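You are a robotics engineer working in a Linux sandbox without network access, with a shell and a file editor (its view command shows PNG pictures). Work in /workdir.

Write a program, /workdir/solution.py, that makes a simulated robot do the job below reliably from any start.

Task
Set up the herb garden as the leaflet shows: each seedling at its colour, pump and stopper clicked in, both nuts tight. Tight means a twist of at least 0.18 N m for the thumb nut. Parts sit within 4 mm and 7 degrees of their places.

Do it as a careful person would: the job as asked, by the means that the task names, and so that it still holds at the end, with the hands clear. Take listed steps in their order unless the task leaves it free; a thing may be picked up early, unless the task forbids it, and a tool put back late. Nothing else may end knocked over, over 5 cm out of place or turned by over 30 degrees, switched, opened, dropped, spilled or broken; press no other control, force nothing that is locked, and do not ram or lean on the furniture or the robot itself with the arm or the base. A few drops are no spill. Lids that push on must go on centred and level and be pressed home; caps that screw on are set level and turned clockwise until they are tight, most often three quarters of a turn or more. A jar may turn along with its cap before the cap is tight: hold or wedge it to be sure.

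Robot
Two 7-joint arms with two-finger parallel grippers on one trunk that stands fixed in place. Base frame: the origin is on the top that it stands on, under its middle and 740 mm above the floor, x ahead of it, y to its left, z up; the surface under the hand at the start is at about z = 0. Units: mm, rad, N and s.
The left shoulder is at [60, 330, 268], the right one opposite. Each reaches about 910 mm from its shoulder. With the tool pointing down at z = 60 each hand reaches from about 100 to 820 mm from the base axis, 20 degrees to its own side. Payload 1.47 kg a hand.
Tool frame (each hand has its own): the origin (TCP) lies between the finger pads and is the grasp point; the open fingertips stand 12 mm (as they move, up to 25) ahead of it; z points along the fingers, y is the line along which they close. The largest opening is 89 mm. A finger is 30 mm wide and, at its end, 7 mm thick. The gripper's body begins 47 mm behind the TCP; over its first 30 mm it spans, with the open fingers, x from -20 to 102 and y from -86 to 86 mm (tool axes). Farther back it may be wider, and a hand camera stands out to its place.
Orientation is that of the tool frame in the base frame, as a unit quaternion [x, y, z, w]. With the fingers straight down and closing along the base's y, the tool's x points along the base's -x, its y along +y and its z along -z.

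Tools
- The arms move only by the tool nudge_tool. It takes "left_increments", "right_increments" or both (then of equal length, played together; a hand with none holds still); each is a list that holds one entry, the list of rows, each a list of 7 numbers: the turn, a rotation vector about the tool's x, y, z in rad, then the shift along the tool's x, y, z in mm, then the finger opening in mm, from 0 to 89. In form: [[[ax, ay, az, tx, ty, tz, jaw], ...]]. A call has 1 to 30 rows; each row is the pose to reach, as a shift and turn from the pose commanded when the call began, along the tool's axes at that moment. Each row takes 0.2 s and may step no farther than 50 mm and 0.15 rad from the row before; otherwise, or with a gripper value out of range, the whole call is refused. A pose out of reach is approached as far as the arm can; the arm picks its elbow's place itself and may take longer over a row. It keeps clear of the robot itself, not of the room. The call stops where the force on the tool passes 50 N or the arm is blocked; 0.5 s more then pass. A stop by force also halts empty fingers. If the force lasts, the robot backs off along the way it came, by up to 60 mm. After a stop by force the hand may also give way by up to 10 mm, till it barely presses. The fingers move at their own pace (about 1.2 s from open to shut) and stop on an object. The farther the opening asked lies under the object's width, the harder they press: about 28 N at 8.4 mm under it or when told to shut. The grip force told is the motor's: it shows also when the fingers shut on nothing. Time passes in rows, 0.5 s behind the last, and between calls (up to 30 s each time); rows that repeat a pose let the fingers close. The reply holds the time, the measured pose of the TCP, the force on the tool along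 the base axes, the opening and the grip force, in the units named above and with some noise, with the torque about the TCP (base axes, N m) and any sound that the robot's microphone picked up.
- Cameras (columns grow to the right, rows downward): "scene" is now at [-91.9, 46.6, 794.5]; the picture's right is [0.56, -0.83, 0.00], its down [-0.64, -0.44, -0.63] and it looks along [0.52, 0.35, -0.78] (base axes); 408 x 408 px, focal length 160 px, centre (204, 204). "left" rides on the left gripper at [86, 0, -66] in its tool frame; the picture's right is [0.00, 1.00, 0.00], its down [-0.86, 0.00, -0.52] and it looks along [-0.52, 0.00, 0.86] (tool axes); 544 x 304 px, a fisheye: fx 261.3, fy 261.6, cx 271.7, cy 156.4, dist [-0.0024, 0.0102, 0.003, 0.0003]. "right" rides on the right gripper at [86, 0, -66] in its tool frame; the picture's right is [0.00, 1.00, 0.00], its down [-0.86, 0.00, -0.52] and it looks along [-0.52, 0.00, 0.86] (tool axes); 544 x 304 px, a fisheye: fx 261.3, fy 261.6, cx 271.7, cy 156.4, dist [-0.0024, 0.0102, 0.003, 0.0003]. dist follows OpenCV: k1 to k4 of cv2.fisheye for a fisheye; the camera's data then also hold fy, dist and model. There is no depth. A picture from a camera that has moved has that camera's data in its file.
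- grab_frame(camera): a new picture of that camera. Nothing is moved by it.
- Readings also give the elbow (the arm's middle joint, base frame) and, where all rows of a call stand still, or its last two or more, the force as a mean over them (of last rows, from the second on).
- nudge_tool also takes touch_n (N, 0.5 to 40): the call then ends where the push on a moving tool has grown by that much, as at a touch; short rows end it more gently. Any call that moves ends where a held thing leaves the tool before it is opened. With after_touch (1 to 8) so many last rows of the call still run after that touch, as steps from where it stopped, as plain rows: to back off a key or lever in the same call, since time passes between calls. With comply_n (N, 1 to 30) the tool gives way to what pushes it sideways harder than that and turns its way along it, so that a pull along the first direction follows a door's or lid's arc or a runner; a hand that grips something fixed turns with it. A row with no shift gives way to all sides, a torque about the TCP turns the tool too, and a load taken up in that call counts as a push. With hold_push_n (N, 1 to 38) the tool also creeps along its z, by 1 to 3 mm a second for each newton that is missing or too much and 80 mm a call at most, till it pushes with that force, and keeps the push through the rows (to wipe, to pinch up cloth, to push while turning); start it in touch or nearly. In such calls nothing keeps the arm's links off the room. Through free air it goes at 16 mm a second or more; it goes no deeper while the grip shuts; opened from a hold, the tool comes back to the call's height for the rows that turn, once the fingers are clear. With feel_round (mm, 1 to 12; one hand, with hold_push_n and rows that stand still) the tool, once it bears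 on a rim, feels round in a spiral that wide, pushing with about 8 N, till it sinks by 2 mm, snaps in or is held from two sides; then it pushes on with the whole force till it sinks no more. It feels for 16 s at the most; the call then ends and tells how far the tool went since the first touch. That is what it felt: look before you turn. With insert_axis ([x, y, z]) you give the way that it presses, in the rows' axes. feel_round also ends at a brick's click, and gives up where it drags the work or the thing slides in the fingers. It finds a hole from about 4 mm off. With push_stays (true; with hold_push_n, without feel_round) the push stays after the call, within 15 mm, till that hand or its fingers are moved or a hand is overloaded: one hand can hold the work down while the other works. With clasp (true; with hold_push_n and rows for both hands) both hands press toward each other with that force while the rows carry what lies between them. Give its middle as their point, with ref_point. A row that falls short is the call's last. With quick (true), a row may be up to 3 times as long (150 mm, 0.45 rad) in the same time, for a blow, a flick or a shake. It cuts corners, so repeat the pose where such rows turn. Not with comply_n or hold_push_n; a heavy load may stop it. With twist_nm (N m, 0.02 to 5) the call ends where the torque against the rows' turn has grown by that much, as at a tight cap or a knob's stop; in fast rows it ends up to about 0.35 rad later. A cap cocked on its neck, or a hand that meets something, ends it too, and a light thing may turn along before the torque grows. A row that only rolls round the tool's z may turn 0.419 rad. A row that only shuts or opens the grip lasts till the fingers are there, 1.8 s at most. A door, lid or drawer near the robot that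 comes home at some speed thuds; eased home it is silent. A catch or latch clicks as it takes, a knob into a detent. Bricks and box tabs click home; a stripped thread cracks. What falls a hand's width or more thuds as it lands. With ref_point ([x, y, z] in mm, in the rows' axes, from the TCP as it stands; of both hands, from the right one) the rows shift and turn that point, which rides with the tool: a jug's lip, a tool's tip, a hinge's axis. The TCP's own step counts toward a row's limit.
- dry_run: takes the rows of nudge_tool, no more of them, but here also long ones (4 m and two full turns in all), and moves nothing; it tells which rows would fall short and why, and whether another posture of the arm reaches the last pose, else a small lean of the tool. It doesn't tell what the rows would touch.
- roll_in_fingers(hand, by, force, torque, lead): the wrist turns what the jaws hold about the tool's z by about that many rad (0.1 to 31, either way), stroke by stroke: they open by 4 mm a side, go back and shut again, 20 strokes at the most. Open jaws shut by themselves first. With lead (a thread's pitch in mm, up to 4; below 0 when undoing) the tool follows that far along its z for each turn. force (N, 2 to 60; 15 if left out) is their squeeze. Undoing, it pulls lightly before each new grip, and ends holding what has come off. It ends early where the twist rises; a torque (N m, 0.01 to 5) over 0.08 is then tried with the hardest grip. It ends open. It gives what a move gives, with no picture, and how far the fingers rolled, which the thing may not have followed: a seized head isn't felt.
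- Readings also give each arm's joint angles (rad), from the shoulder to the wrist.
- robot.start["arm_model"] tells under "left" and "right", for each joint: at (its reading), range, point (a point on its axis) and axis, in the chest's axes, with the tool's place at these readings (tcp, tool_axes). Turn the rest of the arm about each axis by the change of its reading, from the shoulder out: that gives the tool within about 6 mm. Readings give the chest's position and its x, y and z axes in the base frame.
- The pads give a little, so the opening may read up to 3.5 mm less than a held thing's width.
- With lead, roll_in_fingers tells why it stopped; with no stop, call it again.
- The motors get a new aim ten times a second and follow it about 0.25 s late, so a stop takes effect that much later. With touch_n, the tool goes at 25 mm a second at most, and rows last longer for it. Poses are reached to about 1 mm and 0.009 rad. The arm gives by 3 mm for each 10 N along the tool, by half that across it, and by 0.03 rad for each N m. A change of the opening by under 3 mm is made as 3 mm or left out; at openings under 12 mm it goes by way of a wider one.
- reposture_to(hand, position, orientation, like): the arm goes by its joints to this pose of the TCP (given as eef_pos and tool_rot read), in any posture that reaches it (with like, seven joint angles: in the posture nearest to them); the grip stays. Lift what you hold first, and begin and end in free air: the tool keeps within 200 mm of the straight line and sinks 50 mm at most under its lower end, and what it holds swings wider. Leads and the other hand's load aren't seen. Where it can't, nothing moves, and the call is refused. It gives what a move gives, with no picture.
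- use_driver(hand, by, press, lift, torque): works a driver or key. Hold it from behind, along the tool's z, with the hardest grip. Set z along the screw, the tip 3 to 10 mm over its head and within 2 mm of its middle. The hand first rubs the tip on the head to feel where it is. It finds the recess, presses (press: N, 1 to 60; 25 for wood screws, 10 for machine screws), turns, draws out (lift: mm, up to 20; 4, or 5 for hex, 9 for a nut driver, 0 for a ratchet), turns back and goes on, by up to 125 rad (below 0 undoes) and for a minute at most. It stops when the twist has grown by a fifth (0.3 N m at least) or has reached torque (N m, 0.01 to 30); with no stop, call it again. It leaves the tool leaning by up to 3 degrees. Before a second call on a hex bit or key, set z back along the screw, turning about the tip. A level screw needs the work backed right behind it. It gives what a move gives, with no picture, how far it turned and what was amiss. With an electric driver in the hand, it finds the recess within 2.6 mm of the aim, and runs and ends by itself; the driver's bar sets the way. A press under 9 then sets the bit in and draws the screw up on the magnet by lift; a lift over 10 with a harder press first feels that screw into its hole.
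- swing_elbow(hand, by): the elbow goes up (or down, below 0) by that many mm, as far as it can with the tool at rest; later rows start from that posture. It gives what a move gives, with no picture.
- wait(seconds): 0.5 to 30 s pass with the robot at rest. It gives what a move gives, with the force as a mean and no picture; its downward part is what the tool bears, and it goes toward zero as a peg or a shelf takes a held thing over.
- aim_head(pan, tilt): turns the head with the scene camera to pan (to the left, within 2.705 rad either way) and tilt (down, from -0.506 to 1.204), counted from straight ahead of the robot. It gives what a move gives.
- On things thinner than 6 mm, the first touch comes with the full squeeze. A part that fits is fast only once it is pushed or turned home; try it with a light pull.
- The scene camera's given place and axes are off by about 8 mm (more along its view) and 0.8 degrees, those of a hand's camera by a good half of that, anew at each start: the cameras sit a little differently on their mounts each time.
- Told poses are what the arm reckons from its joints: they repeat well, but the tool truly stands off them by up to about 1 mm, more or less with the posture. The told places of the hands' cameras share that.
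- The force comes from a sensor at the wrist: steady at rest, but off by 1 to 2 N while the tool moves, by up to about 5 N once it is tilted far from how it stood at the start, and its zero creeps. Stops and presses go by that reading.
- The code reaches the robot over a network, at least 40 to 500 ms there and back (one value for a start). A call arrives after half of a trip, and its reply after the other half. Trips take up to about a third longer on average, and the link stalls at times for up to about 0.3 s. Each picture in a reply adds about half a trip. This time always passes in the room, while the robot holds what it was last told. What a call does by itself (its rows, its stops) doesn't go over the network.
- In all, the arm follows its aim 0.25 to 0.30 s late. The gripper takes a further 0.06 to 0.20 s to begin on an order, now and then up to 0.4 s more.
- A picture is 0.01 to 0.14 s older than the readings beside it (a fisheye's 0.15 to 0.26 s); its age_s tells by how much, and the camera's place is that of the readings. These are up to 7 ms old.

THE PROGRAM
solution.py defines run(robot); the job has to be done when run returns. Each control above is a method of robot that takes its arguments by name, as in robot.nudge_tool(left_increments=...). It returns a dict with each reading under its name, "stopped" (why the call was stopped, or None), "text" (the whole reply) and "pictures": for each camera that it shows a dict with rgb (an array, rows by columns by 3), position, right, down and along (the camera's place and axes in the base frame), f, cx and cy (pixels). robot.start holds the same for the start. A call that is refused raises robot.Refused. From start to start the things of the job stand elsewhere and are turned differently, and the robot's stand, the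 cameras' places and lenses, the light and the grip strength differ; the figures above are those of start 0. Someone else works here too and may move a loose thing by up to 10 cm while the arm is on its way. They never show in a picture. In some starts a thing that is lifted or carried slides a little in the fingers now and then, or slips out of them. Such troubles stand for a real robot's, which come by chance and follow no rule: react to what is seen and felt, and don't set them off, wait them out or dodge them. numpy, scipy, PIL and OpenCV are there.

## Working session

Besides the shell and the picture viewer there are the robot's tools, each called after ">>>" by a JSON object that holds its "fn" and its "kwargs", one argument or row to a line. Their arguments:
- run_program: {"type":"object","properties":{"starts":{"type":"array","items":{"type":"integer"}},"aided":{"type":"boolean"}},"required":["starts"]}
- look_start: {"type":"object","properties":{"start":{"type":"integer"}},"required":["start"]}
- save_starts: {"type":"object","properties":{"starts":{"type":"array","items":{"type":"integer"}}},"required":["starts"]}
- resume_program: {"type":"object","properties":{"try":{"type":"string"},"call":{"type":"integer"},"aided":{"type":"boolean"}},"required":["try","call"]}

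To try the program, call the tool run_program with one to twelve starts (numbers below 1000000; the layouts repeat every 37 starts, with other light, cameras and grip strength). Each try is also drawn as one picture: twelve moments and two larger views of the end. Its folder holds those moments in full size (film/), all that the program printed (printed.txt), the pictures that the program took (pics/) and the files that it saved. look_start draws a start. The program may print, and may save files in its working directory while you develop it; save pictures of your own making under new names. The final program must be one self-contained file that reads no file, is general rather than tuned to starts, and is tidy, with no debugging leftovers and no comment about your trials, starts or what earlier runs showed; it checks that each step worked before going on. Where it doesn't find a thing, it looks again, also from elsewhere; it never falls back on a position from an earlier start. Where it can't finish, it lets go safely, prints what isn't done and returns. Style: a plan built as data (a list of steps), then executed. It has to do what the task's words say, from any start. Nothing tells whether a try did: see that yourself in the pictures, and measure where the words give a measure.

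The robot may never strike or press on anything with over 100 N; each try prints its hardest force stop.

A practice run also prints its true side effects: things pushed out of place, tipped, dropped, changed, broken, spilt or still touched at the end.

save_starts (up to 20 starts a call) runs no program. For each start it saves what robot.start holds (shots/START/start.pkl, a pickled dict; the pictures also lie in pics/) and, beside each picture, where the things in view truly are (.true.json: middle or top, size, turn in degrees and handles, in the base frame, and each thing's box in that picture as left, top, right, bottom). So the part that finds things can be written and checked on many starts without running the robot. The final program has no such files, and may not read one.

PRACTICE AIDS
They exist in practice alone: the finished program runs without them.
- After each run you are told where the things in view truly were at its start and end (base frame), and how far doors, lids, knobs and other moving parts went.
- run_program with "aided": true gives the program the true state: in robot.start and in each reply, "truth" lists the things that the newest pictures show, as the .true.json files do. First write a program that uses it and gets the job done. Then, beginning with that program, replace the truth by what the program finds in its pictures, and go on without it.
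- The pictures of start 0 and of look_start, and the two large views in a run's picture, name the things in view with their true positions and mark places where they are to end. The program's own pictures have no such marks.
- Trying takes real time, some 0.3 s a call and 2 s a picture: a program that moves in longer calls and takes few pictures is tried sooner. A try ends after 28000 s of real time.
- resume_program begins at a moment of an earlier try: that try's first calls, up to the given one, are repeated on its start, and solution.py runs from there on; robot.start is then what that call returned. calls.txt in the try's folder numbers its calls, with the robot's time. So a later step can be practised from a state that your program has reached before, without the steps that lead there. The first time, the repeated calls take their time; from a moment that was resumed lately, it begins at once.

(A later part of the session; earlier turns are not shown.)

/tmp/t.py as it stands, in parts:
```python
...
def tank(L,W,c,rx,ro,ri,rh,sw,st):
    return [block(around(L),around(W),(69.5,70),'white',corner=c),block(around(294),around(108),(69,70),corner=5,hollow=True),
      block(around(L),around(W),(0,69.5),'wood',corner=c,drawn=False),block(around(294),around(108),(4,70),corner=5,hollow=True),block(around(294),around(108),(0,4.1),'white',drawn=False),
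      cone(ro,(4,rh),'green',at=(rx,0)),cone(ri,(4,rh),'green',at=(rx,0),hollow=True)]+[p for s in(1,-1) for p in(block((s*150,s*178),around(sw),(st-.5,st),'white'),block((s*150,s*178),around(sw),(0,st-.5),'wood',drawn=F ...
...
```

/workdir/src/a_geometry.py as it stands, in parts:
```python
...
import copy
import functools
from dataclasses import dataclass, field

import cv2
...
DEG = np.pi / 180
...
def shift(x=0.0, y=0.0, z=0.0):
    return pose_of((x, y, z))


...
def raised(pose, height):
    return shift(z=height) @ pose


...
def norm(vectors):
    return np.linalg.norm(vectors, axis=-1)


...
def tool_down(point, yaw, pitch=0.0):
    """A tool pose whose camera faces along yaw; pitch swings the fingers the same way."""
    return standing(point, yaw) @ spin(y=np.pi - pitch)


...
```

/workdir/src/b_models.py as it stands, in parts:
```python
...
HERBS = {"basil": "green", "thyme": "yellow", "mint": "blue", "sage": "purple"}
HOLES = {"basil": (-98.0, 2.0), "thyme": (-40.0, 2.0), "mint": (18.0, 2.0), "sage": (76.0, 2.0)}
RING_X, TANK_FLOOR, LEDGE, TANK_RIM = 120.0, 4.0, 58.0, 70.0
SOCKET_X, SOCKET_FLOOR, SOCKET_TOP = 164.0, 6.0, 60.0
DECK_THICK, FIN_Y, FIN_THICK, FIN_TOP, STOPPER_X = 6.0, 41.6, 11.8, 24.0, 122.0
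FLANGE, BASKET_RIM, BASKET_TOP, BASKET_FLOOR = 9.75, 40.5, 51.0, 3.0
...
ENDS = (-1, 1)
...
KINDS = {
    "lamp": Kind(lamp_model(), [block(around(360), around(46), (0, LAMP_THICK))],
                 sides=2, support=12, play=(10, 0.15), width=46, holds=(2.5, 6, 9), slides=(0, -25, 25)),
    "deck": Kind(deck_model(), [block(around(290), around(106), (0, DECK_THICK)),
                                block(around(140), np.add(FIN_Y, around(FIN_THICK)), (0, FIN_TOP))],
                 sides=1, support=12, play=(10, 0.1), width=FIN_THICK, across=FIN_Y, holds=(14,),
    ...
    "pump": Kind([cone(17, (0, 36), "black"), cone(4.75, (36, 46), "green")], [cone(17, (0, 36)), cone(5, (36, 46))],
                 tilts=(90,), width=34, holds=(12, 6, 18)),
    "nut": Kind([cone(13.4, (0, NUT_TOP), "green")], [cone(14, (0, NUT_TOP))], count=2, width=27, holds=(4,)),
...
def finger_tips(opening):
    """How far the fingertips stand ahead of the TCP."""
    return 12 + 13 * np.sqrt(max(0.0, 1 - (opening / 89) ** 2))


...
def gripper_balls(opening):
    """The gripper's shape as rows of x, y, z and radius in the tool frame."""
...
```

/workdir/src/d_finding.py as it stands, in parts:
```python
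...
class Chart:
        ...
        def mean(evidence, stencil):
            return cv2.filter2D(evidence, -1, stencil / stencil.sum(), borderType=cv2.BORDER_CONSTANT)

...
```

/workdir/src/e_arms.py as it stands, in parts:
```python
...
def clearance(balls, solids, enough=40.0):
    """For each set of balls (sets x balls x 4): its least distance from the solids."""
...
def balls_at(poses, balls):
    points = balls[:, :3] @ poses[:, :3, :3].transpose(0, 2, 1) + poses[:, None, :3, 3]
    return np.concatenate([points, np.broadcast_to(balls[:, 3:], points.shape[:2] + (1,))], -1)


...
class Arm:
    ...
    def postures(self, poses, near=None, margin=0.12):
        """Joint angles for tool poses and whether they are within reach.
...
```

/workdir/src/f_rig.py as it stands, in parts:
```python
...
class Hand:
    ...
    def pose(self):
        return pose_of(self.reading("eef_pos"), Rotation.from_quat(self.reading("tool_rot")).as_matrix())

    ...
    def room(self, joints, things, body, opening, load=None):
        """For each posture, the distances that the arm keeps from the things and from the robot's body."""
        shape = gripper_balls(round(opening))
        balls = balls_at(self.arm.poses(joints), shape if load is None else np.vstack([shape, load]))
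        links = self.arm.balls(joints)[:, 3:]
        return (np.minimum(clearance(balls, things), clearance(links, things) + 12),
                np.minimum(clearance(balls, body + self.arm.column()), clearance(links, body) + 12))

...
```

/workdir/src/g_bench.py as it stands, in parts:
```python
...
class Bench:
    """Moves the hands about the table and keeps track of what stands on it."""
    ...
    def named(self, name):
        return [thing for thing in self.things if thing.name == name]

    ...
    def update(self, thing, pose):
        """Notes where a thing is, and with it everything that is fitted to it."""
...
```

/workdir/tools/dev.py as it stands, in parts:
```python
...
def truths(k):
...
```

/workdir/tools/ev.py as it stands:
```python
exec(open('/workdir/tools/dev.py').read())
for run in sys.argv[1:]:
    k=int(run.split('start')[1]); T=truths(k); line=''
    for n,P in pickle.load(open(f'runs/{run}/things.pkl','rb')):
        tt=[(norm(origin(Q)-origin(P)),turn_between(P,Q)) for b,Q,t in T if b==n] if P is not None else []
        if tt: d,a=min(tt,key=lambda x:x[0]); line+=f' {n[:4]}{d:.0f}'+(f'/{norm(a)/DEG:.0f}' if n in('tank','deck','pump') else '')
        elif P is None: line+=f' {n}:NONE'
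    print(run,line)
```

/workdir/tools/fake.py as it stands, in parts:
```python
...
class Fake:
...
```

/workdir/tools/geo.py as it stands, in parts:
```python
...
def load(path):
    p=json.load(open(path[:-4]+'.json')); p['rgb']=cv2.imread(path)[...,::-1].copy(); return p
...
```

>>> {"fn": "run_program", "kwargs": {
  "starts": [6,70,23]
}}

```text
start 6: the program ran to its end; ended at 263 s after 137 calls; force stops 0; side effects: none; picture: runs/015_start6/film.png
truly, at the start (base frame, mm): herb garden tank middle [272.0, -234.0, 35.0], turned -53.0 degrees; planting deck middle [216.0, 80.0, 26.0], turned 46.0 degrees; net basket middle [469.0, -474.0, 26.0], turned 144.0 degrees; basil seedling middle [776.0, -487.0, 43.0], turned -115.0 degrees; net basket middle [486.0, -577.0, 26.0], turned -95.0 degrees; thyme seedling middle [636.0, -503.0, 47.0], turned -45.0 degrees; net basket middle [670.0, -574.0, 26.0], turned -162.0 degrees; mint seedling middle [847.0, -376.0, 43.0], turned -109.0 degrees; net basket middle [576.0, -352.0, 26.0], turned -71.0 degrees; sage seedling middle [674.0, -465.0, 47.0], turned -45.0 degrees; lamp post middle [138.0, 146.0, 115.0], turned -49.0 degrees; lamp post middle [186.0, 188.0, 115.0], turned -49.0 degrees; grow lamp middle [486.0, -71.0, 22.0], turned -47.0 degrees; water pump middle [519.0, -387.0, 17.0], turned 130.0 degrees; thumb nut middle [636.0, -289.0, 10.0], turned -104.0 degrees; thumb nut middle [673.0, -230.0, 10.0], turned 63.0 degrees
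truly, at the end (base frame, mm): herb garden tank middle [272.0, -234.0, 35.0], turned -53.0 degrees; planting deck middle [216.0, 80.0, 26.0], turned 46.0 degrees; net basket middle [469.0, -474.0, 26.0], turned 144.0 degrees; basil seedling middle [776.0, -487.0, 43.0], turned -115.0 degrees; net basket middle [486.0, -577.0, 26.0], turned -95.0 degrees; thyme seedling middle [636.0, -503.0, 47.0], turned -45.0 degrees; net basket middle [670.0, -574.0, 26.0], turned -162.0 degrees; mint seedling middle [847.0, -376.0, 43.0], turned -109.0 degrees; net basket middle [576.0, -352.0, 26.0], turned -71.0 degrees; sage seedling middle [674.0, -465.0, 47.0], turned -45.0 degrees; lamp post middle [138.0, 146.0, 115.0], turned -49.0 degrees; lamp post middle [186.0, 188.0, 115.0], turned -49.0 degrees; grow lamp middle [486.0, -71.0, 22.0], turned -47.0 degrees; water pump middle [519.0, -387.0, 17.0], turned 130.0 degrees; thumb nut middle [636.0, -289.0, 10.0], turned -104.0 degrees; thumb nut middle [673.0, -230.0, 10.0], turned 63.0 degrees
survey 16 190.5 64
left [ 2.26 -3.16  2.75  0.21  0.15  0.53] 239.0 66
right [ 1.05  0.87 -2.56  0.68  0.26 -0.33] 262.8 68
[]

start 70: the program crashed; ended at 33 s after 16 calls; force stops 0; side effects: none; picture: runs/015_start70/film.png
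truly, at the start (base frame, mm): herb garden tank middle [283.0, -191.0, 35.0], turned -176.0 degrees; planting deck middle [216.0, 74.0, 26.0], turned 45.0 degrees; net basket middle [560.0, -470.0, 26.0], turned 114.0 degrees; basil seedling middle [689.0, -351.0, 43.0], turned 106.0 degrees; net basket middle [776.0, -153.0, 26.0], turned 85.0 degrees; thyme seedling middle [445.0, -537.0, 43.0], turned -95.0 degrees; net basket middle [378.0, -434.0, 26.0], turned 30.0 degrees; mint seedling middle [804.0, -484.0, 43.0], turned 128.0 degrees; net basket middle [450.0, -341.0, 26.0], turned 51.0 degrees; sage seedling middle [749.0, -552.0, 43.0], turned -70.0 degrees; lamp post middle [136.0, 165.0, 115.0], turned -61.0 degrees; lamp post middle [192.0, 197.0, 115.0], turned -61.0 degrees; grow lamp middle [480.0, -26.0, 22.0], turned -42.0 degrees; water pump middle [509.0, -411.0, 17.0], turned -60.0 degrees; thumb nut middle [644.0, -171.0, 10.0], turned -43.0 degrees; thumb nut middle [658.0, -247.0, 10.0], turned -147.0 degrees
truly, at the end (base frame, mm): herb garden tank middle [283.0, -191.0, 35.0], turned -176.0 degrees; planting deck middle [216.0, 74.0, 26.0], turned 45.0 degrees; net basket middle [560.0, -470.0, 26.0], turned 114.0 degrees; basil seedling middle [689.0, -351.0, 43.0], turned 106.0 degrees; net basket middle [776.0, -153.0, 26.0], turned 85.0 degrees; thyme seedling middle [445.0, -537.0, 43.0], turned -95.0 degrees; net basket middle [378.0, -434.0, 26.0], turned 30.0 degrees; mint seedling middle [804.0, -484.0, 43.0], turned 128.0 degrees; net basket middle [450.0, -341.0, 26.0], turned 51.0 degrees; sage seedling middle [749.0, -552.0, 43.0], turned -70.0 degrees; lamp post middle [136.0, 165.0, 115.0], turned -61.0 degrees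; lamp post middle [192.0, 197.0, 115.0], turned -61.0 degrees; grow lamp middle [480.0, -26.0, 22.0], turned -42.0 degrees; water pump middle [509.0, -411.0, 17.0], turned -60.0 degrees; thumb nut middle [644.0, -171.0, 10.0], turned -43.0 degrees; thumb nut middle [658.0, -247.0, 10.0], turned -147.0 degrees
Traceback (most recent call last):
  File "solution.py", line 1305, in run
    try: _run(rec)
         ~~~~^^^^^
  File "solution.py", line 1273, in run
    t=time.process_time(); b=Bench(robot); views=b.survey()
                                                 ~~~~~~~~^^
  File "solution.py", line 1239, in survey
    self.travel(hand, pose)
    ~~~~~~~~~~~^^^^^^^^^^^^
  File "solution.py", line 1171, in travel
    hand.go(goal, self.solids(), self.body(hand))
    ~~~~~~~^^^^^^^^^^^^^^^^^^^^^^^^^^^^^^^^^^^^^^
  File "solution.py", line 1077, in go
    top, stations, above = self.route(goal, things, body)
                           ~~~~~~~~~~^^^^^^^^^^^^^^^^^^^^
  File "solution.py", line 1073, in route
    raise Trouble(f"the {self.side} hand has no clear way to {origin(goal).round()}")
<run_path>.Trouble: the left hand has no clear way to [-350.   22.  379.]

start 23: the program ran to its end; ended at 297 s after 138 calls; force stops 0; side effects: none; picture: runs/015_start23/film.png
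truly, at the start (base frame, mm): herb garden tank middle [130.0, 203.0, 35.0], turned 0.0 degrees; planting deck middle [285.0, 490.0, 25.0], turned 12.0 degrees; net basket middle [167.0, 62.0, 26.0], turned 0.0 degrees; basil seedling middle [352.0, -205.0, 47.0], turned -90.0 degrees; net basket middle [258.0, -134.0, 26.0], turned -104.0 degrees; thyme seedling middle [146.0, -237.0, 43.0], turned -88.0 degrees; net basket middle [536.0, -197.0, 26.0], turned 6.0 degrees; mint seedling middle [348.0, -340.0, 43.0], turned 25.0 degrees; net basket middle [415.0, -97.0, 26.0], turned 173.0 degrees; sage seedling middle [455.0, -262.0, 43.0], turned -179.0 degrees; lamp post middle [350.0, 655.0, 115.0], turned -124.0 degrees; lamp post middle [404.0, 620.0, 115.0], turned -124.0 degrees; grow lamp middle [439.0, 201.0, 19.0], turned 81.0 degrees; water pump middle [194.0, -103.0, 17.0], turned -95.0 degrees; thumb nut middle [472.0, -37.0, 10.0], turned -2.0 degrees; thumb nut middle [490.0, -90.0, 10.0], turned -148.0 degrees
truly, at the end (base frame, mm): herb garden tank middle [130.0, 203.0, 35.0], turned 0.0 degrees; planting deck middle [285.0, 490.0, 25.0], turned 12.0 degrees; net basket middle [167.0, 62.0, 26.0], turned 0.0 degrees; basil seedling middle [352.0, -205.0, 47.0], turned -90.0 degrees; net basket middle [258.0, -134.0, 26.0], turned -104.0 degrees; thyme seedling middle [146.0, -237.0, 43.0], turned -88.0 degrees; net basket middle [536.0, -197.0, 26.0], turned 6.0 degrees; mint seedling middle [348.0, -340.0, 43.0], turned 25.0 degrees; net basket middle [415.0, -97.0, 26.0], turned 173.0 degrees; sage seedling middle [455.0, -262.0, 43.0], turned -179.0 degrees; lamp post middle [350.0, 655.0, 115.0], turned -124.0 degrees; lamp post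 middle [404.0, 620.0, 115.0], turned -124.0 degrees; grow lamp middle [439.0, 201.0, 19.0], turned 81.0 degrees; water pump middle [194.0, -103.0, 17.0], turned -95.0 degrees; thumb nut middle [472.0, -37.0, 10.0], turned -2.0 degrees; thumb nut middle [490.0, -90.0, 10.0], turned -148.0 degrees
survey 16 200.5 68
left [-1.86  1.13 -7.23  0.22  0.17  0.25] 243.7 70
right [ 0.28  3.74 -1.58 -0.08  0.35  0.47] 296.5 73
[]
```

```bash
cd /workdir; cat > /tmp/a.py <<'E'
exec(open('/workdir/tools/dev.py').read())
for run in ['015_start6','015_start70','015_start23']:
    log=pickle.load(open(f'runs/{run}/log.pkl','rb')); t=0; worst=0; ds=[]
    for i,(n,kw,r) in enumerate(log):
        if n=='reposture_to':
            q=np.array(r[kw['hand']+'_joint angles']); d=q-kw['like']; ds.append((round(r['time_s']-t,1),np.abs(d).max().round(2)))
            if run.endswith('70') or np.abs(d).max()>.3: print(run,i,kw['hand'],np.array(kw['position']),q,d,round(r['time_s']-t,1),norm(np.array(r[kw['hand']+'_eef_pos'])-kw['position']).round(1))
        t=r['time_s']
    print(run,len(ds),np.mean(ds,0),np.max(ds,0))
print([r['text'] for n,kw,r in log if n=='reposture_to'][3])
E
python3 /tmp/a.py; python3 tools/ev.py 015_start6 015_start23
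```

```text
015_start6  lamp8 deck5/0 tank0/0 sage8 mint7 thym6 basi6 bask7 bask1 bask2 bask3 pump5/3 nut7 nut5 post6 post4
015_start23  lamp3 deck3/5 tank2/0 sage3 mint4 thym3 basi4 bask4 bask2 bask3 bask4 pump3/2 nut2 nut2 post1 post5Traceback (most recent call last):
  File "/tmp/a.py", line 8, in <module>
    t=r['time_s']
      ~^^^^^^^^^^
KeyError: 'time_s'
```

```bash
cd /workdir; sed -i "s/t=r\['time_s'\]$/t=r.get('time_s',t)/" /tmp/a.py; python3 /tmp/a.py
```

```text
015_start6 80 [2.59 0.04] [13.6   0.27]
015_start70 1 left [248.27 198.2  560.  ] [ 0.62 -0.48 -0.01  1.46 -0.    2.16  0.  ] [ 0.01  0.   -0.01 -0.   -0.    0.    0.  ] 4.2 0.5
015_start70 3 right [ 382.5  -388.21  348.65] [-0.63 -0.55  0.39  2.16  0.09  1.49  2.69] [-0.   -0.01  0.    0.    0.   -0.    0.  ] 1.9 1.1
015_start70 4 right [ 282.89 -337.69  379.07] [-0.09 -0.84  0.03  2.28  0.02  1.7   2.73] [-0.05 -0.    0.03  0.    0.02 -0.   -0.03] 1.8 0.5
015_start70 7 right [ 458.14 -297.93  436.32] [ 0.06 -0.2   0.01  1.65  0.01  1.7   1.29] [ 0.    0.01 -0.   -0.01  0.    0.01 -0.  ] 4.1 0.3
015_start70 8 right [ 626.65 -212.57  379.07] [ 0.2   0.44  0.01  1.02 -0.01  1.69 -0.14] [-0.    0.01  0.01 -0.02 -0.01  0.01  0.01] 2.8 0.6
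015_start70 11 right [ 443.5  -641.65  449.7 ] [-0.68  0.16 -0.    1.2  -0.    1.78 -0.07] [ 0.01 -0.   -0.01 -0.   -0.    0.    0.  ] 4.0 1.5
015_start70 12 right [  60.13 -729.88  500.  ] [-1.54 -0.09 -0.02  1.34 -0.    1.9   0.  ] [ 0.03  0.   -0.02 -0.   -0.    0.    0.  ] 2.9 1.5
015_start70 14 left [241.72 134.89 379.07] [ 0.78 -0.69  0.03  2.2   0.02  1.63  0.8 ] [-0.04 -0.    0.03  0.    0.02  0.   -0.02] 2.2 0.3
015_start70 8 [2.99 0.02] [4.2  0.05]
015_start23 81 [3.07 0.04] [15.4   0.22]
time_s: 7.7
left_eef_pos: [447.1, 119.1, 283.5]
left_tool_rot: [0.0, 1.0, 0.0, 0.0]
left_contact_force: [-0.2, -0.1, -0.1]
left_moment: [0.02, -0.03, 0.0]
left_gripper_width: 88.9
left_grip_force: 0.0
left_joint angles: [0.77, -0.129, -0.257, 2.018, -0.035, 1.25, -2.615]
left_elbow: [78.0, 331.0, 565.1]
right_eef_pos: [59.5, -730.0, 499.9]
right_tool_rot: [-0.705, 0.709, 0.001, -0.001]
right_contact_force: [0.2, -0.3, -0.1]
right_moment: [0.04, 0.03, 0.0]
right_gripper_width: 88.9
right_grip_force: 0.0
right_joint angles: [-1.552, -0.098, -0.017, 1.347, -0.003, 1.892, 0.007]
right_elbow: [60.0, -352.9, 564.9]
chest position: [-0.1, 0.0, 268.0]
chest axes: [[1.0, -0.0001, 0.0], [0.0001, 1.0, 0.0], [0.0, 0.0, 1.0]]
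head pan, tilt: [0.29, 1.105]
```

```bash
cd /workdir; cat > /tmp/a.py <<'E'
exec(open('/workdir/tools/dev.py').read())
for run in ['015_start6','015_start23']:
    log=pickle.load(open(f'runs/{run}/log.pkl','rb')); t=0; R=dict(log[0][2]); out=[]
    for i,(n,kw,r) in enumerate(log):
        if n=='reposture_to':
            h=kw['hand']; q=np.array(r[h+'_joint angles']); q0=np.array(R[h+'_joint angles']); d=q-kw['like']; dt=round(r['time_s']-t,1)
            out.append((np.abs(q-q0).max(),dt))
            if dt>5 or np.abs(d).max()>.15: print(run,i,h,q0,q,np.abs(d).max().round(2),dt,log[i-1][0])
        t=r.get('time_s',t); R.update(r)
    print(np.array(sorted(out))[::5].T)
E
python3 /tmp/a.py
```

```text
015_start6 21 right [-0.25  0.17 -0.09  1.41  0.02  1.56 -2.08] [-0.65  0.04 -0.31  1.38  0.02  1.73 -1.05] 0.27 3.4 grab_frame
015_start6 40 left [ 0.13 -0.55 -0.03  2.1   0.53  1.63 -1.62] [ 0.42 -0.37  0.01  1.96  0.27  1.58  0.26] 0.02 13.3 grab_frame
015_start6 50 right [-0.3  -0.09  0.03  1.71 -0.    1.52  1.12] [-0.45  0.   -0.2   1.7   0.19  0.93 -0.38] 0.2 4.1 grab_frame
015_start6 53 right [-0.45  0.01 -0.2   1.68  0.2   0.95 -0.38] [ 0.06 -0.51 -0.11  2.    0.37  1.46 -1.03] 0.01 13.6 grab_frame
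015_start6 70 left [ 2.53 -0.51  0.02  1.99  0.26  1.77 -1.96] [ 2.5  -0.81  0.02  2.17  0.02  1.78 -1.99] 0.05 13.0 grab_frame
[[0.17 0.52 0.55 0.59 0.63 0.69 0.73 0.76 0.77 0.81 0.82 0.87 0.93 1.07 1.5  1.75]
 [1.   1.5  2.2  3.8  1.6  3.9  1.7  1.8  1.7  2.   1.8  2.1  4.2  2.1  4.1  2.8 ]]
015_start23 34 left [ 0.8   0.37  0.06  1.13 -0.03  1.64  1.54] [ 0.36  0.03 -0.19  1.53 -0.01  1.58  1.03] 0.22 3.9 grab_frame
015_start23 38 left [-0.5  -0.3  -0.02  1.92 -0.01  1.53  0.53] [ 0.34 -0.61 -0.    2.16  0.14  1.36 -0.03] 0.01 13.3 grab_frame
015_start23 55 right [ 0.45 -0.36  0.03  1.95  0.55  1.59 -1.62] [ 0.32 -0.23  0.04  1.76  0.22  1.74  0.52] 0.03 15.4 grab_frame
015_start23 70 left [-0.87 -0.09  0.01  1.71 -0.    1.52  1.58] [-1.48 -0.1  -0.08  1.35 -0.01  1.89  0.01] 0.09 15.1 grab_frame
015_start23 75 right [-0.59  0.11  0.08  1.38  0.24  1.73 -1.87] [-1.44 -0.1  -0.12  1.34 -0.01  1.89  0.01] 0.13 5.4 grab_frame
015_start23 88 right [-2.59 -1.08 -0.03  2.35 -0.03  1.86  0.53] [-1.57 -0.45 -0.05  1.87 -0.03  1.72  0.13] 0.05 5.5 grab_frame
015_start23 92 right [-0.66  0.18  0.01  1.39 -0.01  1.58 -0.31] [-1.57 -0.09  0.    1.34  0.    1.9   0.  ] 0.01 14.7 grab_frame
[[ 0.48  0.55  0.66  0.66  0.71  0.73  0.83  0.84  0.88  0.89  0.89  0.91  1.02  1.46  1.87  1.9   2.49]
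 [ 1.6   2.3   1.8   1.7   1.9   1.7   1.8  13.3   1.8   1.8   1.9   1.8   5.5   2.7   3.2   2.9   3.7 ]]
```

```bash
cd /workdir; cat > src/h_grasps.py <<'E'
# ---------------------------------------------------------------- choosing grasps

PITCHES = np.array([0, -10, 10, -20, 20, -30, 30, -40, 40, -50, 50]) * DEG
PAD_BACK, FINGER_HALF = 11.0, 15.0
APPROACH_GAP, RELEASE_GAP = 16.0, 9.0


@functools.cache
def grips(kind):
    """The tool's poses in a part's frame in which it can hold the part, and how awkward each is."""
    poses, costs = [], []
    for (rank, hold), slide, pitch, yaw in itertools.product(enumerate(kind.holds), kind.slides, PITCHES,
                                                             (0, np.pi) if kind.sides == 1 else (0,)):
        pads = (slide, kind.across, hold + PAD_BACK * np.cos(pitch) + FINGER_HALF * abs(np.sin(pitch)))
        poses.append(tool_down(pads, yaw, pitch) @ shift(z=PAD_BACK - finger_tips(kind.width)))
        costs.append(0.3 * rank + abs(slide) / 25 + (pitch / 0.5) ** 2 + abs(pitch))
    poses, costs = np.array(poses), np.array(costs)
    fits = clearance(balls_at(poses, gripper_balls(round(kind.width + APPROACH_GAP))), kind.hull) > 1
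    return poses[fits], costs[fits]


def strain(bench, hand, poses, opening, rise, without):
    """How awkward tool poses are for a hand that comes down from rise above them; infinite if impossible."""
    arm, flat = hand.arm, poses.reshape(-1, 4, 4)
    costs = 4 * np.abs(flat[:, 2, 1])
    left = np.flatnonzero((norm(flat[:, :2, 3] - arm.base[:2]) < 880) & (flat[:, 2, 2] < -0.5) & (costs < 2))
    solids, body = bench.solids(*without), bench.body(hand)
    for height in (0, rise):
        if len(left):
            joints, reached = arm.postures(shift(z=height) @ flat[left])
            left, joints = left[reached], joints[reached]
        if len(left):
            from_things, from_body = hand.room(joints, solids, body, opening)
            slack = np.minimum(joints - arm.low, arm.high - joints).min(1)
            costs[left] += (2 * np.maximum(1 - from_things / 10, 0) ** 2 + 3 * np.maximum(1 - from_body / 35, 0) ** 2
                            + 2 * np.maximum(1 - slack / 0.45, 0) ** 2 + 0.3 * np.abs(joints[:, 4])
                            + 3 * np.maximum(0.7 - np.abs(joints[:, [3, 5]]), 0).sum(1))
            left = left[(from_things > 0.5) & (from_body > 3)]
    result = np.full(len(flat), np.inf)
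    result[left] = costs[left]
    return result.reshape(poses.shape[:-2])
E
python3 - <<'E'
import re
p='/workdir/src/a_geometry.py'; s=open(p).read()
s=s.replace("import functools\n","import functools\nimport itertools\n"); open(p,'w').write(s)
p='/workdir/src/b_models.py'; s=open(p).read()
s=s.replace("tilts=(90,), width=34, holds=(12, 6, 18)),","tilts=(90,), width=34, holds=(18, 6), slides=(0, -5, 5)),"); open(p,'w').write(s)
E
cat > /tmp/feas.py <<'E'
exec(open('/workdir/tools/dev.py').read()); exec(open('/workdir/tools/fake.py').read())
import time
def bench(k):
    b=Bench(Fake(k)); b.unexplored=[]
    for n,P,t in truths(k):
        fr=[x for x in b.named(n) if x.pose is None]
        if fr: fr[0].pose=P
    return b
if __name__=='__main__':
  for k in map(int,sys.argv[1:]):
    b=bench(k); tank=b.named('tank')[0]; t0=time.time()
    if tank.pose is None: print(k,'no tank'); continue
    D=shift(z=LEDGE)
    steps=[('pump',shift(RING_X,0,4),75,0),('deck',D,30,0),('stopper',D@shift(STOPPER_X,0,6-FLANGE),30,0)]+[('basket',D@shift(*HOLES[h],6-BASKET_RIM),50,11) for h in HERBS]+[(h,D@shift(*HOLES[h],9-BASKET_RIM),70,0) for h in HERBS]+[('post',shift(e*SOCKET_X,0,6),70,0) for e in ENDS]+[('lamp',shift(z=196),40,0)]+[('nut',shift(e*SOCKET_X,0,212),30,0) for e in ENDS]
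    line=[]
    for n,seat,rise,drop in steps:
        kind=KINDS[n]; G,gc=grips(kind); T=tank.pose@seat
        if n=='nut': G,gc=G[:1],gc[:1]
        cands=[t for t in b.named(n) if t.base is None]; best=(np.inf,None,None,None); tb=np.inf
        for h in b.hands:
            ct=strain(b,h,raised(T,drop)@kind.turns[:,None]@G,max(kind.width+RELEASE_GAP,16),rise,[]).min(0); tb=min(tb,(ct+gc).min())
            for t in cands:
                if t.pose is None: cs=0
                else: cs=strain(b,h,t.pose@kind.turns[:,None]@G,kind.width+APPROACH_GAP,70,[t]).min(0)
                c=cs+ct+gc; i=c.argmin()
                if c[i]<best[0]: best=(c[i],h,t,i)
        t=best[2] or cands[0]
        line.append(f"{n[:3]}"+('?' if t.pose is None else '')+(f"{best[1].side[0].upper()}{best[0]:.0f}" if best[1] else f"--({tb:.0f})"))
        t.base=tank; t.pose=T; t.seat=seat
    print(k,' '.join(line),round(time.time()-t0),flush=True)
E
cd /workdir; export OMP_NUM_THREADS=1; (timeout 550 python3 /tmp/feas.py $(seq 0 18) > /tmp/f1 2>&1 &  timeout 550 python3 /tmp/feas.py $(seq 19 36) > /tmp/f2 2>&1; wait); cat /tmp/f1 /tmp/f2
```

```text
0 pum--(1) decL2 sto?L1 basL2 basL1 basL1 basL3 basL2 thyL1 minL1 sagL1 posL1 posL0 lamL0 nut--(inf) nutL1 5
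1 pum--(1) decL4 sto?R1 basL2 basL2 basL2 basR2 basL3 thyR7 minR2 sagR3 posL1 posL0 lamL1 nutL1 nutL1 7
2 pumR1 decL2 sto?R1 basR0 basR1 basL1 basR0 basR1 thyL1 minR1 sagL1 posL0 posL0 lamR0 nutL1 nutR1 11
3 pum--(2) decL7 sto?R2 basR0 basR1 basR2 basR3 basR1 thyL2 minR1 sagL1 posL0 posL1 lamR0 nutL1 nut--(2) 8
4 pum--(1) decL2 sto?L1 basL1 basL1 basL1 basL0 basL2 thyL1 minL1 sagL1 posL1 posL0 lamL1 nutL1 nutL2 6
5 pum--(1) decL6 sto?R1 basR0 basR1 basR1 basR2 basL1 thyL1 minR1 sagR1 posL0 posL0 lamR0 nutL1 nutL1 7
6 pum--(1) decL5 sto?L1 basR1 basR1 basR1 basR1 basR1 thyR1 minR2 sagR1 posL0 posL1 lamL0 nutR1 nutR1 8
7 pum--(1) decL4 sto?R1 basR0 basR1 basR1 basR1 basR1 thyR1 minR1 sagR1 posL0 posL0 lamR0 nutL1 nutL1 9
8 pum--(1) decL2 sto?R1 basL1 basR1 basR1 basL1 basL2 thyR1 minR1 sagR1 posL1 posL0 lamR0 nutL1 nutR1 9
9 pum--(1) decL3 sto?R1 basL0 basL2 basL3 basL3 basL1 thyL1 minL2 sagR1 posL0 posL0 lamL3 nutL1 nutR1 7
10 pumR1 decL6 sto?R1 basR0 basR1 basR1 basR1 basL1 thyR1 minR1 sagL2 posL0 posL0 lamR0 nutL1 nutL1 10
11 pum--(1) decL2 sto?R1 basR0 basR1 basL1 basL2 basR1 thyR3 minR1 sagL1 posL0 posL0 lamR1 nutL1 nutL1 9
12 pumR1 decL2 sto?R1 basL0 basL1 basL1 basL1 basL1 thyL1 minR1 sagL1 posL0 posL0 lamR1 nutL1 nutL1 11
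13 pum--(2) decL2 sto?L2 basL0 basL1 basL3 basL3 basL1 thyL1 minL1 sagL1 posL1 posL1 lamL0 nutL1 nutL2 5
14 pum--(2) decL2 stoL2 basL0 basL1 basL1 basL3 basL1 thyL1 minL1 sagL1 pos?L0 posL0 lamL1 nutL1 nutL2 5
15 pum--(1) decL2 sto?R1 basR0 basL1 basL1 basR0 basR1 thyL1 minR1 sagR3 posL0 posL0 lam--(0) nutL1 nutL1 8
16 pum--(2) decL4 sto?L2 basL0 basL1 basL2 basL3 basL1 thyL1 minL1 sagL1 posL0 posL0 lamL1 nutL1 nutL2 5
17 pum--(3) decL2 sto?L3 basL0 basL1 basL1 basL2 basL1 thyL1 minL1 sagL1 posL0 posL0 lamL1 nutL1 nutL2 6
18 pumR8 decL6 sto?L4 basR0 basR1 basR1 basL2 basR1 thyR1 minR1 sagL2 posL0 posL0 lamR0 nutL1 nut--(1) 7
19 pum--(1) decL2 sto?R1 basR0 basL1 basL1 basR1 basL1 thyL1 minL1 sagR2 posL0 posL0 lamR0 nutL1 nutL1 9
20 pumL1 decL2 sto?R1 basR1 basR1 basR1 basR3 basR2 thyR1 minR1 sagL1 posL1 posL0 lamR0 nutL1 nutL1 9
21 pum--(1) decL2 sto?R1 basL0 basL1 basL1 basR2 basR1 thyL1 minR1 sagL1 posL0 posL0 lamR0 nutL1 nutR1 9
22 pum--(1) decL1 sto?L1 basL0 basL1 basL1 basL1 basL1 thyL2 minL1 sagL1 posL0 posL0 lamL0 nutL1 nutL1 5
23 pum--(1) decL6 sto?R1 basL2 basL2 basL2 basR1 basL3 thyL6 minL2 sagR1 posL1 posL0 lamL2 nutL1 nutL1 7
24 pum--(4) decL4 sto?L3 basL0 basL1 basL2 basL2 basL1 thyL2 minL2 sagL2 posL0 posL0 lamL1 nutL1 nutL2 6
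25 pum--(1) decL2 sto?R1 basR0 basL1 basL1 basL2 basR1 thyR2 minR1 sagR1 posL0 posL0 lamR0 nutL1 nutR2 9
26 pum--(1) decL4 sto?R1 basR0 basL2 basR3 basL3 basR1 thyR1 minR1 sagR1 posL0 posL0 lamR1 nutL1 nut--(1) 8
27 pum--(4) decL3 sto?L3 basL1 basL2 basL2 basL4 basL1 thyL2 minL2 sagR2 posL0 posL0 lamL1 nut--(1) nut--(1) 7
28 pum--(1) decL1 sto?L1 basL0 basL1 basL1 basL1 basL1 thyL1 minL1 sagL1 posL0 posL0 lamL2 nutL2 nut--(1) 5
29 pum--(1) decL2 sto?R1 basR1 basL2 basL2 basR3 basR2 thyR1 minR1 sagL1 posL1 posL0 lamR1 nutL1 nutR1 8
30 pumL1 decL2 sto?L1 basR0 basL1 basR1 basL2 basR1 thyR3 minR1 sagR1 posL0 posL0 lamR0 nutR1 nutL2 9
31 pum--(1) decL2 sto?R1 basL0 basL1 basL2 basR2 basL1 thyL1 minL1 sagL1 posL0 posL0 lamR0 nutL1 nutL1 8
32 pum--(1) decL5 sto?R1 basL1 basR2 basR2 basR2 basL2 thyR3 minR2 sagR1 posL0 posL0 lamL1 nutL1 nutL1 8
33 pum--(3) decL3 sto?R3 basR0 basR1 basR2 basL2 basR1 thyR1 minR2 sagR2 posL0 posR4 lamL0 nutR1 nutR3 8
34 pum--(1) decL1 sto?R1 basL0 basL1 basR1 basR2 basR3 thyL2 minL1 sagR4 posL0 posL0 lamL0 nutL1 nutL1 8
35 pum--(1) decL2 stoL1 basL1 basL1 basL2 basL3 basL2 thyL2 minL1 sagL1 pos?L0 posL1 lamL0 nutL1 nutL2 5
36 pum--(1) decL3 sto?R1 basR0 basL1 basR1 basR0 basR1 thyL2 minR1 sagR3 posL0 posL0 lamR0 nutL1 nutR1 9
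```

```bash
cd /workdir; cat dev/exp2.py dev/exp3.py; for r in 010_start3 011_start3 012_start3; do echo == $r; cut -c1-220 runs/$r/printed.txt | head -50; done
```

```text
import re
def row(b,h,p,R,w=40):
    p0,R0=b.pos(h),b.R(h)
    return [*map(float,Rot.from_matrix(R0.T@R).as_rotvec()),*map(float,R0.T@(np.array(p,float)-p0)),w]
def probe(b,h,p0,p1,R,w=40,raw=False):
    t=time.time(); r=b.r.dry_run(**{h+'_increments':[[row(b,h,p0,R,w),row(b,h,p1,R,w)]]})
    if raw: print({k:v for k,v in r.items() if k!='pictures'},time.time()-t)
    return r['text']
def brief(t,L):
    m=re.findall(r'row (\d+): ([^;]*); short by ([\d.]+) mm',t)
    return [(a,w[-14:],round(L+float(s))) for a,w,s in m] or t[:60]
def run(robot):
    b=Bot2(robot); h='left'
    b.go('right',[478,-390,400]); b.jump('right',[60,-760,420],down(D(90)))
    b.go(h,[389,45,400])
    B=np.array([60,330,0.]); e=np.array([1,0,0.])
    probe(b,h,B+e*400+Z*200,B+e*50+Z*200,down(0.5),raw=True)
    for rel in(180,90,25):
      b.jump(h,B+e*400+Z*400,down(D(rel)))
      for pitch in ((0,20,40) if rel==180 else (0,) if rel==90 else (0,-20,-40)):
        print(rel,pitch,[(z,brief(probe(b,h,B+e*400+Z*z,B+e*20+Z*z,down(D(rel),D(pitch))),20)) for z in(40,100,190,240,330)])
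    for rel in(180,90,25):
      b.jump(h,[400,100,400],down(D(rel-90)))
      print('pole',rel,[(z,brief(probe(b,h,[300,0,z],[0,0,z],down(D(rel-180))),0)) for z in(40,100,190,330,450)])
    b.jump(h,[300,0,400],down(D(90)))
    for yaw in(90,0,180):
      print('other',yaw,[(z,brief(probe(b,h,[200,-50,z],[60,-330,z],down(D(yaw))),0)) for z in(40,100,190,330)])
    b.jump(h,[60,760,420],down(D(-90))); h='right'
    b.jump(h,[400,-100,400],down(D(180)))
    for yaw in(120,200,270):
      print('other',yaw,[(z,brief(probe(b,h,[300,80,z],[60,330,z],down(D(yaw))),0)) for z in(40,100,190,240)])
def run(robot):
    b=Bench(robot); yc=carry(inverse(b.wall),b.middle)[1]
    b.fixtures=[block((-150,0),around(4000),(0,270),pose=b.wall)]
    for y,xs in((-400,(-620,-330)),(0,(-330,-620)),(400,(-620,-330))):
        for x in xs:
            p=carry(b.wall,(x,yc+y,0))
            for hand in sorted(b.hands,key=lambda h:norm(h.arm.base-p)):
                vp=b.viewpoints(hand,p,520)
                if vp:
                    try: b.travel(hand,vp[0])
                    except Trouble as e: print('TROUBLE',e); continue
                    hand.look(); q=hand.arm.postures([vp[0]])[0][0]
                    print(hand.side[0],b.link.readings['time_s'],(hand.joints-q).round(1),round(norm(origin(hand.pose)-origin(vp[0])),1)); break
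            else: print('no view',p)
    b.link.call('grab_frame',camera='scene')
== 010_start3
jump right [315. 123. 256.] [ True] q [1.06 0.15 0.   1.78 0.   1.21 0.53] got [ 1.    0.14  0.06  1.78 -0.01  1.21  0.55] dq 1.13 err [ 0.6 -1.1  0.8] dt 3.0 None
{'name': 'herb garden tank', 'centre': [242.0, 78.0, 35.0], 'size': [356.0, 117.0, 70.0], 'yaw': 120.0, 'tilt': 0, 'foot_top_z': [0.0, 70.0]}
REFUSED right [226.207 387.227 237.651] [[ 1.48  1.05  0.    0.5  -0.42  1.55  1.47]] [False] it found no way there; nothing moved
at deck: t=83.8 p=[299.5 338.5 116.2] F=[-0.2, -0.3, -0.4] M=[0.03, -0.05, 0.01] w=25.7 g=0.1 stop=None {'right hand out of reach, approached as far as the arm can': 'row 1 (row 1: the arm would meet the other arm; short
grip: t=85.8 p=[299.5 338.5 116.1] F=[-0.3, -0.4, -0.4] M=[0.04, -0.05, 0.02] w=0.0 g=23.0 stop=None {'stops so far': '1, the hardest at 50 N'}
lift: t=87.8 p=[301.4 345.3 109.7] F=[-0.2, -0.2, -0.2] M=[0.04, -0.06, 0.02] w=0.0 g=23.0 stop=None {'right hand out of reach, approached as far as the arm can': 'row 3 (row 3: the arm would meet the other arm; short by
   truth planting deck [346.0, 347.0, 26.0] 1.0 0 [14.0, 38.0]
   truth deck rest [346.0, 347.0, 7.0] 1.0 0 [0.0, 14.0]
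lift: t=90.9 p=[305.8 351.5 240. ] F=[-0.3, -0.1, -0.6] M=[0.0, -0.07, 0.0] w=0.0 g=23.0 stop=None {'right hand out of reach, approached as far as the arm can': 'row 4 (row 4: the arm is stretched; short by 28.0 mm and 0
   truth planting deck [346.0, 347.0, 26.0] 1.0 0 [14.0, 38.0]
   truth planting deck [346.0, 347.0, 26.0] 1.0 0 [14.0, 38.0]
   truth deck rest [346.0, 347.0, 7.0] 1.0 0 [0.0, 14.0]
over: t=97.9 p=[223.1  26.6 130.8] F=[0.4, 0.3, -0.6] M=[-0.01, 0.07, 0.04] w=0.0 g=22.8 stop=None {'taken': ''}
touch: t=103.1 p=[223.6  26.8  92.1] F=[0.4, -0.1, -0.5] M=[0.04, 0.07, 0.02] w=0.0 g=22.9 stop=None {'stops so far': '1, the hardest at 50 N'}
want [223.473  26.889 100.389]
   truth planting deck [346.0, 347.0, 26.0] 1.0 0 [14.0, 38.0]
   truth deck rest [346.0, 347.0, 7.0] 1.0 0 [0.0, 14.0]
open: t=105.0 p=[223.9  26.8  92. ] F=[2.2, 0.3, -0.6] M=[0.09, 0.01, 0.01] w=24.0 g=0.1 stop=None {'stops so far': '1, the hardest at 50 N'}
   truth planting deck [346.0, 347.0, 26.0] 1.0 0 [14.0, 38.0]
   truth herb garden tank [239.0, 75.0, 35.0] 120.0 0 [0.0, 70.0]
jump right [ 358. -213.  238.] [ True] q [ 0.38 -0.52  0.    2.5   0.    1.17 -0.97] got [ 0.38 -0.52  0.    2.5   0.    1.17 -0.97] dq 2.17 err [0.2 0.2 0.1] dt 5.2 None
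at stopper: t=118.1 p=[ 358.3 -212.8   38.1] F=[0.0, 0.1, -0.2] M=[-0.01, -0.01, 0.01] w=30.0 g=0.0 stop=None {'stops so far': '1, the hardest at 50 N'}
grip: t=119.9 p=[ 358.5 -212.8   38.3] F=[-0.2, 0.1, -0.1] M=[-0.02, -0.04, 0.01] w=8.1 g=27.6 stop=None {'stops so far': '1, the hardest at 50 N'}
== 011_start3
OOR left [273. 388. 147.] ['row 5 (row 5: joint 2, 4 at its end (1 is at the shoulder); short by 20.0 mm and 0.0 rad)']
OOR left [303. 388.  84.] ['row 1 (row 1: joint 2, 4 at its end (1 is at the shoulder); short by 25.0 mm and 0.0 rad)']
OOR left [316. 388.  56.] ['row 2 (row 2: joint 2, 4 at its end (1 is at the shoulder); short by 11.0 mm and 0.0 rad)']
at deck: t=17.8 p=[281.6 388.5 155.9] F=[-0.1, 0.1, 0.6] M=[-0.03, 0.02, 0.01] w=25.9 g=0.1 {}
grip: t=19.6 p=[281.6 388.7 155.9] F=[-0.1, 0.0, 0.7] M=[-0.01, 0.03, 0.01] w=0.0 g=22.8 {}
OOR left [316. 388.  71.] ['row 3 (row 3: joint 2, 4 at its end (1 is at the shoulder); short by 6.0 mm and 0.0 rad)']
lift: t=21.0 p=[286.7 389.9 148.3] F=[-0.2, -0.1, 0.8] M=[-0.01, 0.03, 0.01] w=0.0 g=22.7 {}
   truth planting deck [346.0, 347.0, 26.0] 1.0 0 [14.0, 38.0]
OOR left [316. 358. 116.] ['row 1 (row 1: joint 2, 4 at its end (1 is at the shoulder); short by 9.0 mm and 0.0 rad)']
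lift: t=24.7 p=[315.9 357.3 346.6] F=[0.0, 0.0, 0.4] M=[0.0, 0.02, 0.0] w=0.0 g=22.9 {}
   truth planting deck [346.0, 347.0, 26.0] 1.0 0 [14.0, 38.0]
   truth planting deck [346.0, 347.0, 26.0] 1.0 0 [14.0, 38.0]
over: t=32.7 p=[220.9  30.1 130.1] F=[0.2, 0.2, 0.0] M=[0.0, 0.0, 0.03] w=0.0 g=22.8 {}
[-0.726, -0.293, 1.74, 2.239, 0.269, 1.311, 2.925]
touch: t=37.7 p=[220.2  31.   92.8] F=[0.4, 0.1, 0.1] M=[0.01, 0.02, 0.03] w=0.0 g=22.9 {}
want [220.26   30.992 100.389]
   truth planting deck [346.0, 347.0, 26.0] 1.0 0 [14.0, 38.0]
open: t=39.4 p=[220.6  31.3  92.7] F=[1.8, 1.5, -0.2] M=[0.03, -0.05, 0.02] w=23.5 g=0.0 {}
   truth planting deck [346.0, 347.0, 26.0] 1.0 0 [14.0, 38.0]
   truth herb garden tank [238.0, 76.0, 35.0] 120.0 0 [0.0, 70.0]
at stopper: t=59.3 p=[ 357.7 -212.6   38.4] F=[0.0, -0.1, -0.1] M=[0.01, -0.01, 0.01] w=29.7 g=0.1 {}
grip: t=60.9 p=[ 357.6 -212.6   38.4] F=[0.1, 0.0, -0.1] M=[0.0, 0.01, 0.0] w=0.0 g=22.4 {}
REFUSED right [179.356 183.181 242.25 ] [[1.34 0.18 0.   1.78 0.   1.18 0.99]] [ True] it found no way there; nothing moved
OOR right [179. 183. 242.] ['row 11 (row 11: the arm would meet the other arm; short by 5.0 mm and 0.017 rad)']
OOR right [179. 183. 110.] ['row 2 (row 2: the arm would meet the other arm; short by 30.0 mm and 0.0 rad)']
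OOR right [179. 183.  89.] ['row 2 (row 2: the arm would meet the other arm; short by 4.0 mm and 0.0 rad)']
touch: t=70.8 p=[182.2 180.1 207.2] F=[-0.1, -0.2, -0.1] M=[0.04, -0.02, 0.0] w=0.0 g=22.5 {}
want [179.356 183.181  92.25 ]
press8: t=73.4 p=[181.4 179.9 205.5] F=[0.0, 0.2, -0.2] M=[-0.02, 0.01, 0.0] w=0.0 g=22.8 {}
press14: t=74.7 p=[181.8 180.  199.2] F=[0.1, -0.1, -0.3] M=[0.01, 0.01, 0.0] w=0.0 g=23.3 {}
press20: t=75.7 p=[181.7 180.  199.3] F=[0.2, 0.1, -0.3] M=[-0.01, 0.03, 0.0] w=0.0 g=22.3 {}
press26: t=76.6 p=[181.7 180.  199.3] F=[0.1, 0.2, -0.3] M=[-0.02, 0.02, 0.0] w=0.0 g=22.4 {}
press32: t=77.6 p=[181.7 180.1 199.3] F=[0.3, 0.1, -0.3] M=[-0.02, 0.04, 0.0] w=0.0 g=22.7 {}
press38: t=78.6 p=[181.7 180.  199.3] F=[0.2, 0.1, -0.3] M=[-0.01, 0.03, 0.0] w=0.0 g=23.3 {}
OOR right [182. 180. 319.] ['row 1 (row 1: the arm would meet the other arm; short by 4.0 mm and 0.0 rad)']
   truth planting deck [346.0, 347.0, 26.0] 1.0 0 [14.0, 38.0]
   truth herb garden tank [238.0, 76.0, 35.0] 120.0 0 [0.0, 70.0]
at basket: t=93.0 p=[ 394.1 -469.5   63.8] F=[0.0, 0.2, -0.1] M=[-0.03, 0.0, 0.01] w=62.1 g=0.0 {}
grip: t=94.4 p=[ 394.3 -469.5   64.1] F=[0.1, 0.2, 0.1] M=[-0.01, 0.01, 0.01] w=47.2 g=17.9 {}
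   truth net basket [395.0, -471.0, 226.0] -169.0 0 [200.0, 252.0]
touch: t=105.6 p=[288.3  -7.2  85.1] F=[0.1, 0.1, -0.4] M=[-0.01, 0.01, 0.01] w=47.2 g=17.5 {}
want [288.792  -7.68   88.039]
   truth net basket [289.0, -7.0, 30.0] -116.0 0 [4.0, 55.0]
at basket: t=117.0 p=[ 172.3 -211.7   68.4] F=[-0.1, 0.4, -0.1] M=[-0.06, -0.02, 0.02] w=62.4 g=0.1 {}
grip: t=118.6 p=[ 172.2 -211.8   68.5] F=[0.0, 0.5, 0.1] M=[-0.07, 0.01, 0.02] w=47.5 g=17.9 {}
   truth net basket [168.0, -218.0, 225.0] 26.0 1 [200.0, 251.0]
touch: t=129.6 p=[265.   45.5  89.7] F=[0.2, 0.6, 0.1] M=[-0.08, 0.02, 0.03] w=47.5 g=18.0 {}
want [265.388  45.828  92.039]
   truth net basket [262.0, 39.0, 30.0] 10.0 0 [4.0, 55.0]
at basket: t=142.2 p=[ 580.4 -256.5   64.3] F=[0.0, -0.1, 0.3] M=[0.02, 0.0, 0.01] w=61.6 g=0.0 {}
== 012_start3
{'stopped': None, 'text': "left hand would fall short: row 2 (row 2: the arm would meet the robot's body; short by 107.0 mm and 0.0 rad; no clear posture reaches the last pose from here)", 'left hand would fall short': "
180 0 [(40, [('2', ' the shoulder)', 173)]), (100, [('2', ' the shoulder)', 140)]), (190, [('2', "e robot's body", 127)]), (240, [('2', "e robot's body", 87)]), (330, [('2', "e robot's body", 30)])]
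180 20 [(40, [('2', ' the shoulder)', 112)]), (100, [('2', "e robot's body", 94)]), (190, [('2', "e robot's body", 93)]), (240, [('2', "e robot's body", 76)]), (330, 'every row is in reach')]
180 40 [(40, [('2', "e robot's body", 88)]), (100, [('2', "e robot's body", 76)]), (190, [('2', "e robot's body", 71)]), (240, [('2', "e robot's body", 79)]), (330, [('2', "e robot's body", 39)])]
90 0 [(40, [('2', ' the shoulder)', 173)]), (100, [('2', "e robot's body", 160)]), (190, [('2', "e robot's body", 157)]), (240, [('2', "e robot's body", 145)]), (330, [('2', "e robot's body", 90)])]
25 0 [(40, [('2', ' the shoulder)', 173)]), (100, [('2', "e robot's body", 164)]), (190, [('2', "e robot's body", 167)]), (240, [('2', "e robot's body", 139)]), (330, [('2', "e robot's body", 65)])]
25 -20 [(40, [('2', "e robot's body", 140)]), (100, [('2', "e robot's body", 134)]), (190, [('2', "e robot's body", 127)]), (240, [('2', "e robot's body", 96)]), (330, [('2', "e robot's body", 39)])]
25 -40 [(40, [('2', "e robot's body", 114)]), (100, [('2', "e robot's body", 103)]), (190, [('2', "e robot's body", 99)]), (240, [('2', "e robot's body", 97)]), (330, [('2', "e robot's body", 56)])]
pole 180 [(40, [('2', "e robot's body", 122)]), (100, [('2', "e robot's body", 106)]), (190, [('2', "e robot's body", 82)]), (330, [('2', "e robot's body", 46)]), (450, [('2', "e robot's body", 15)])]
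pole 90 [(40, [('2', "e robot's body", 114)]), (100, [('2', "e robot's body", 88)]), (190, [('2', "e robot's body", 66)]), (330, [('2', "e robot's body", 28)]), (450, 'every row is in reach')]
pole 25 [(40, [('2', "e robot's body", 75)]), (100, [('2', "e robot's body", 52)]), (190, [('2', "e robot's body", 30)]), (330, 'every row is in reach'), (450, 'every row is in reach')]
other 90 [(40, [('2', "e robot's body", 161)]), (100, [('2', "e robot's body", 152)]), (190, [('2', ' the other arm', 187)]), (330, [('2', ' the other arm', 203)])]
other 0 [(40, [('2', "e robot's body", 147)]), (100, [('2', ' the other arm', 144)]), (190, [('2', ' the other arm', 164)]), (330, [('2', ' the other arm', 191)])]
other 180 [(40, [('2', "e robot's body", 147)]), (100, [('2', ' the other arm', 144)]), (190, [('2', ' the other arm', 164)]), (330, [('2', ' the other arm', 190)])]
other 120 [(40, [('2', ' the other arm', 136)]), (100, [('2', ' the other arm', 159)]), (190, [('2', ' the other arm', 161)]), (240, [('2', ' the other arm', 178)])]
other 200 [(40, [('2', "e robot's body", 150)]), (100, [('2', ' the other arm', 159)]), (190, [('2', ' the other arm', 189)]), (240, [('2', ' the other arm', 193)])]
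other 270 [(40, [('2', ' the other arm', 136)]), (100, [('2', ' the other arm', 159)]), (190, [('2', ' the other arm', 203)]), (240, [('2', ' the other arm', 206)])]
```

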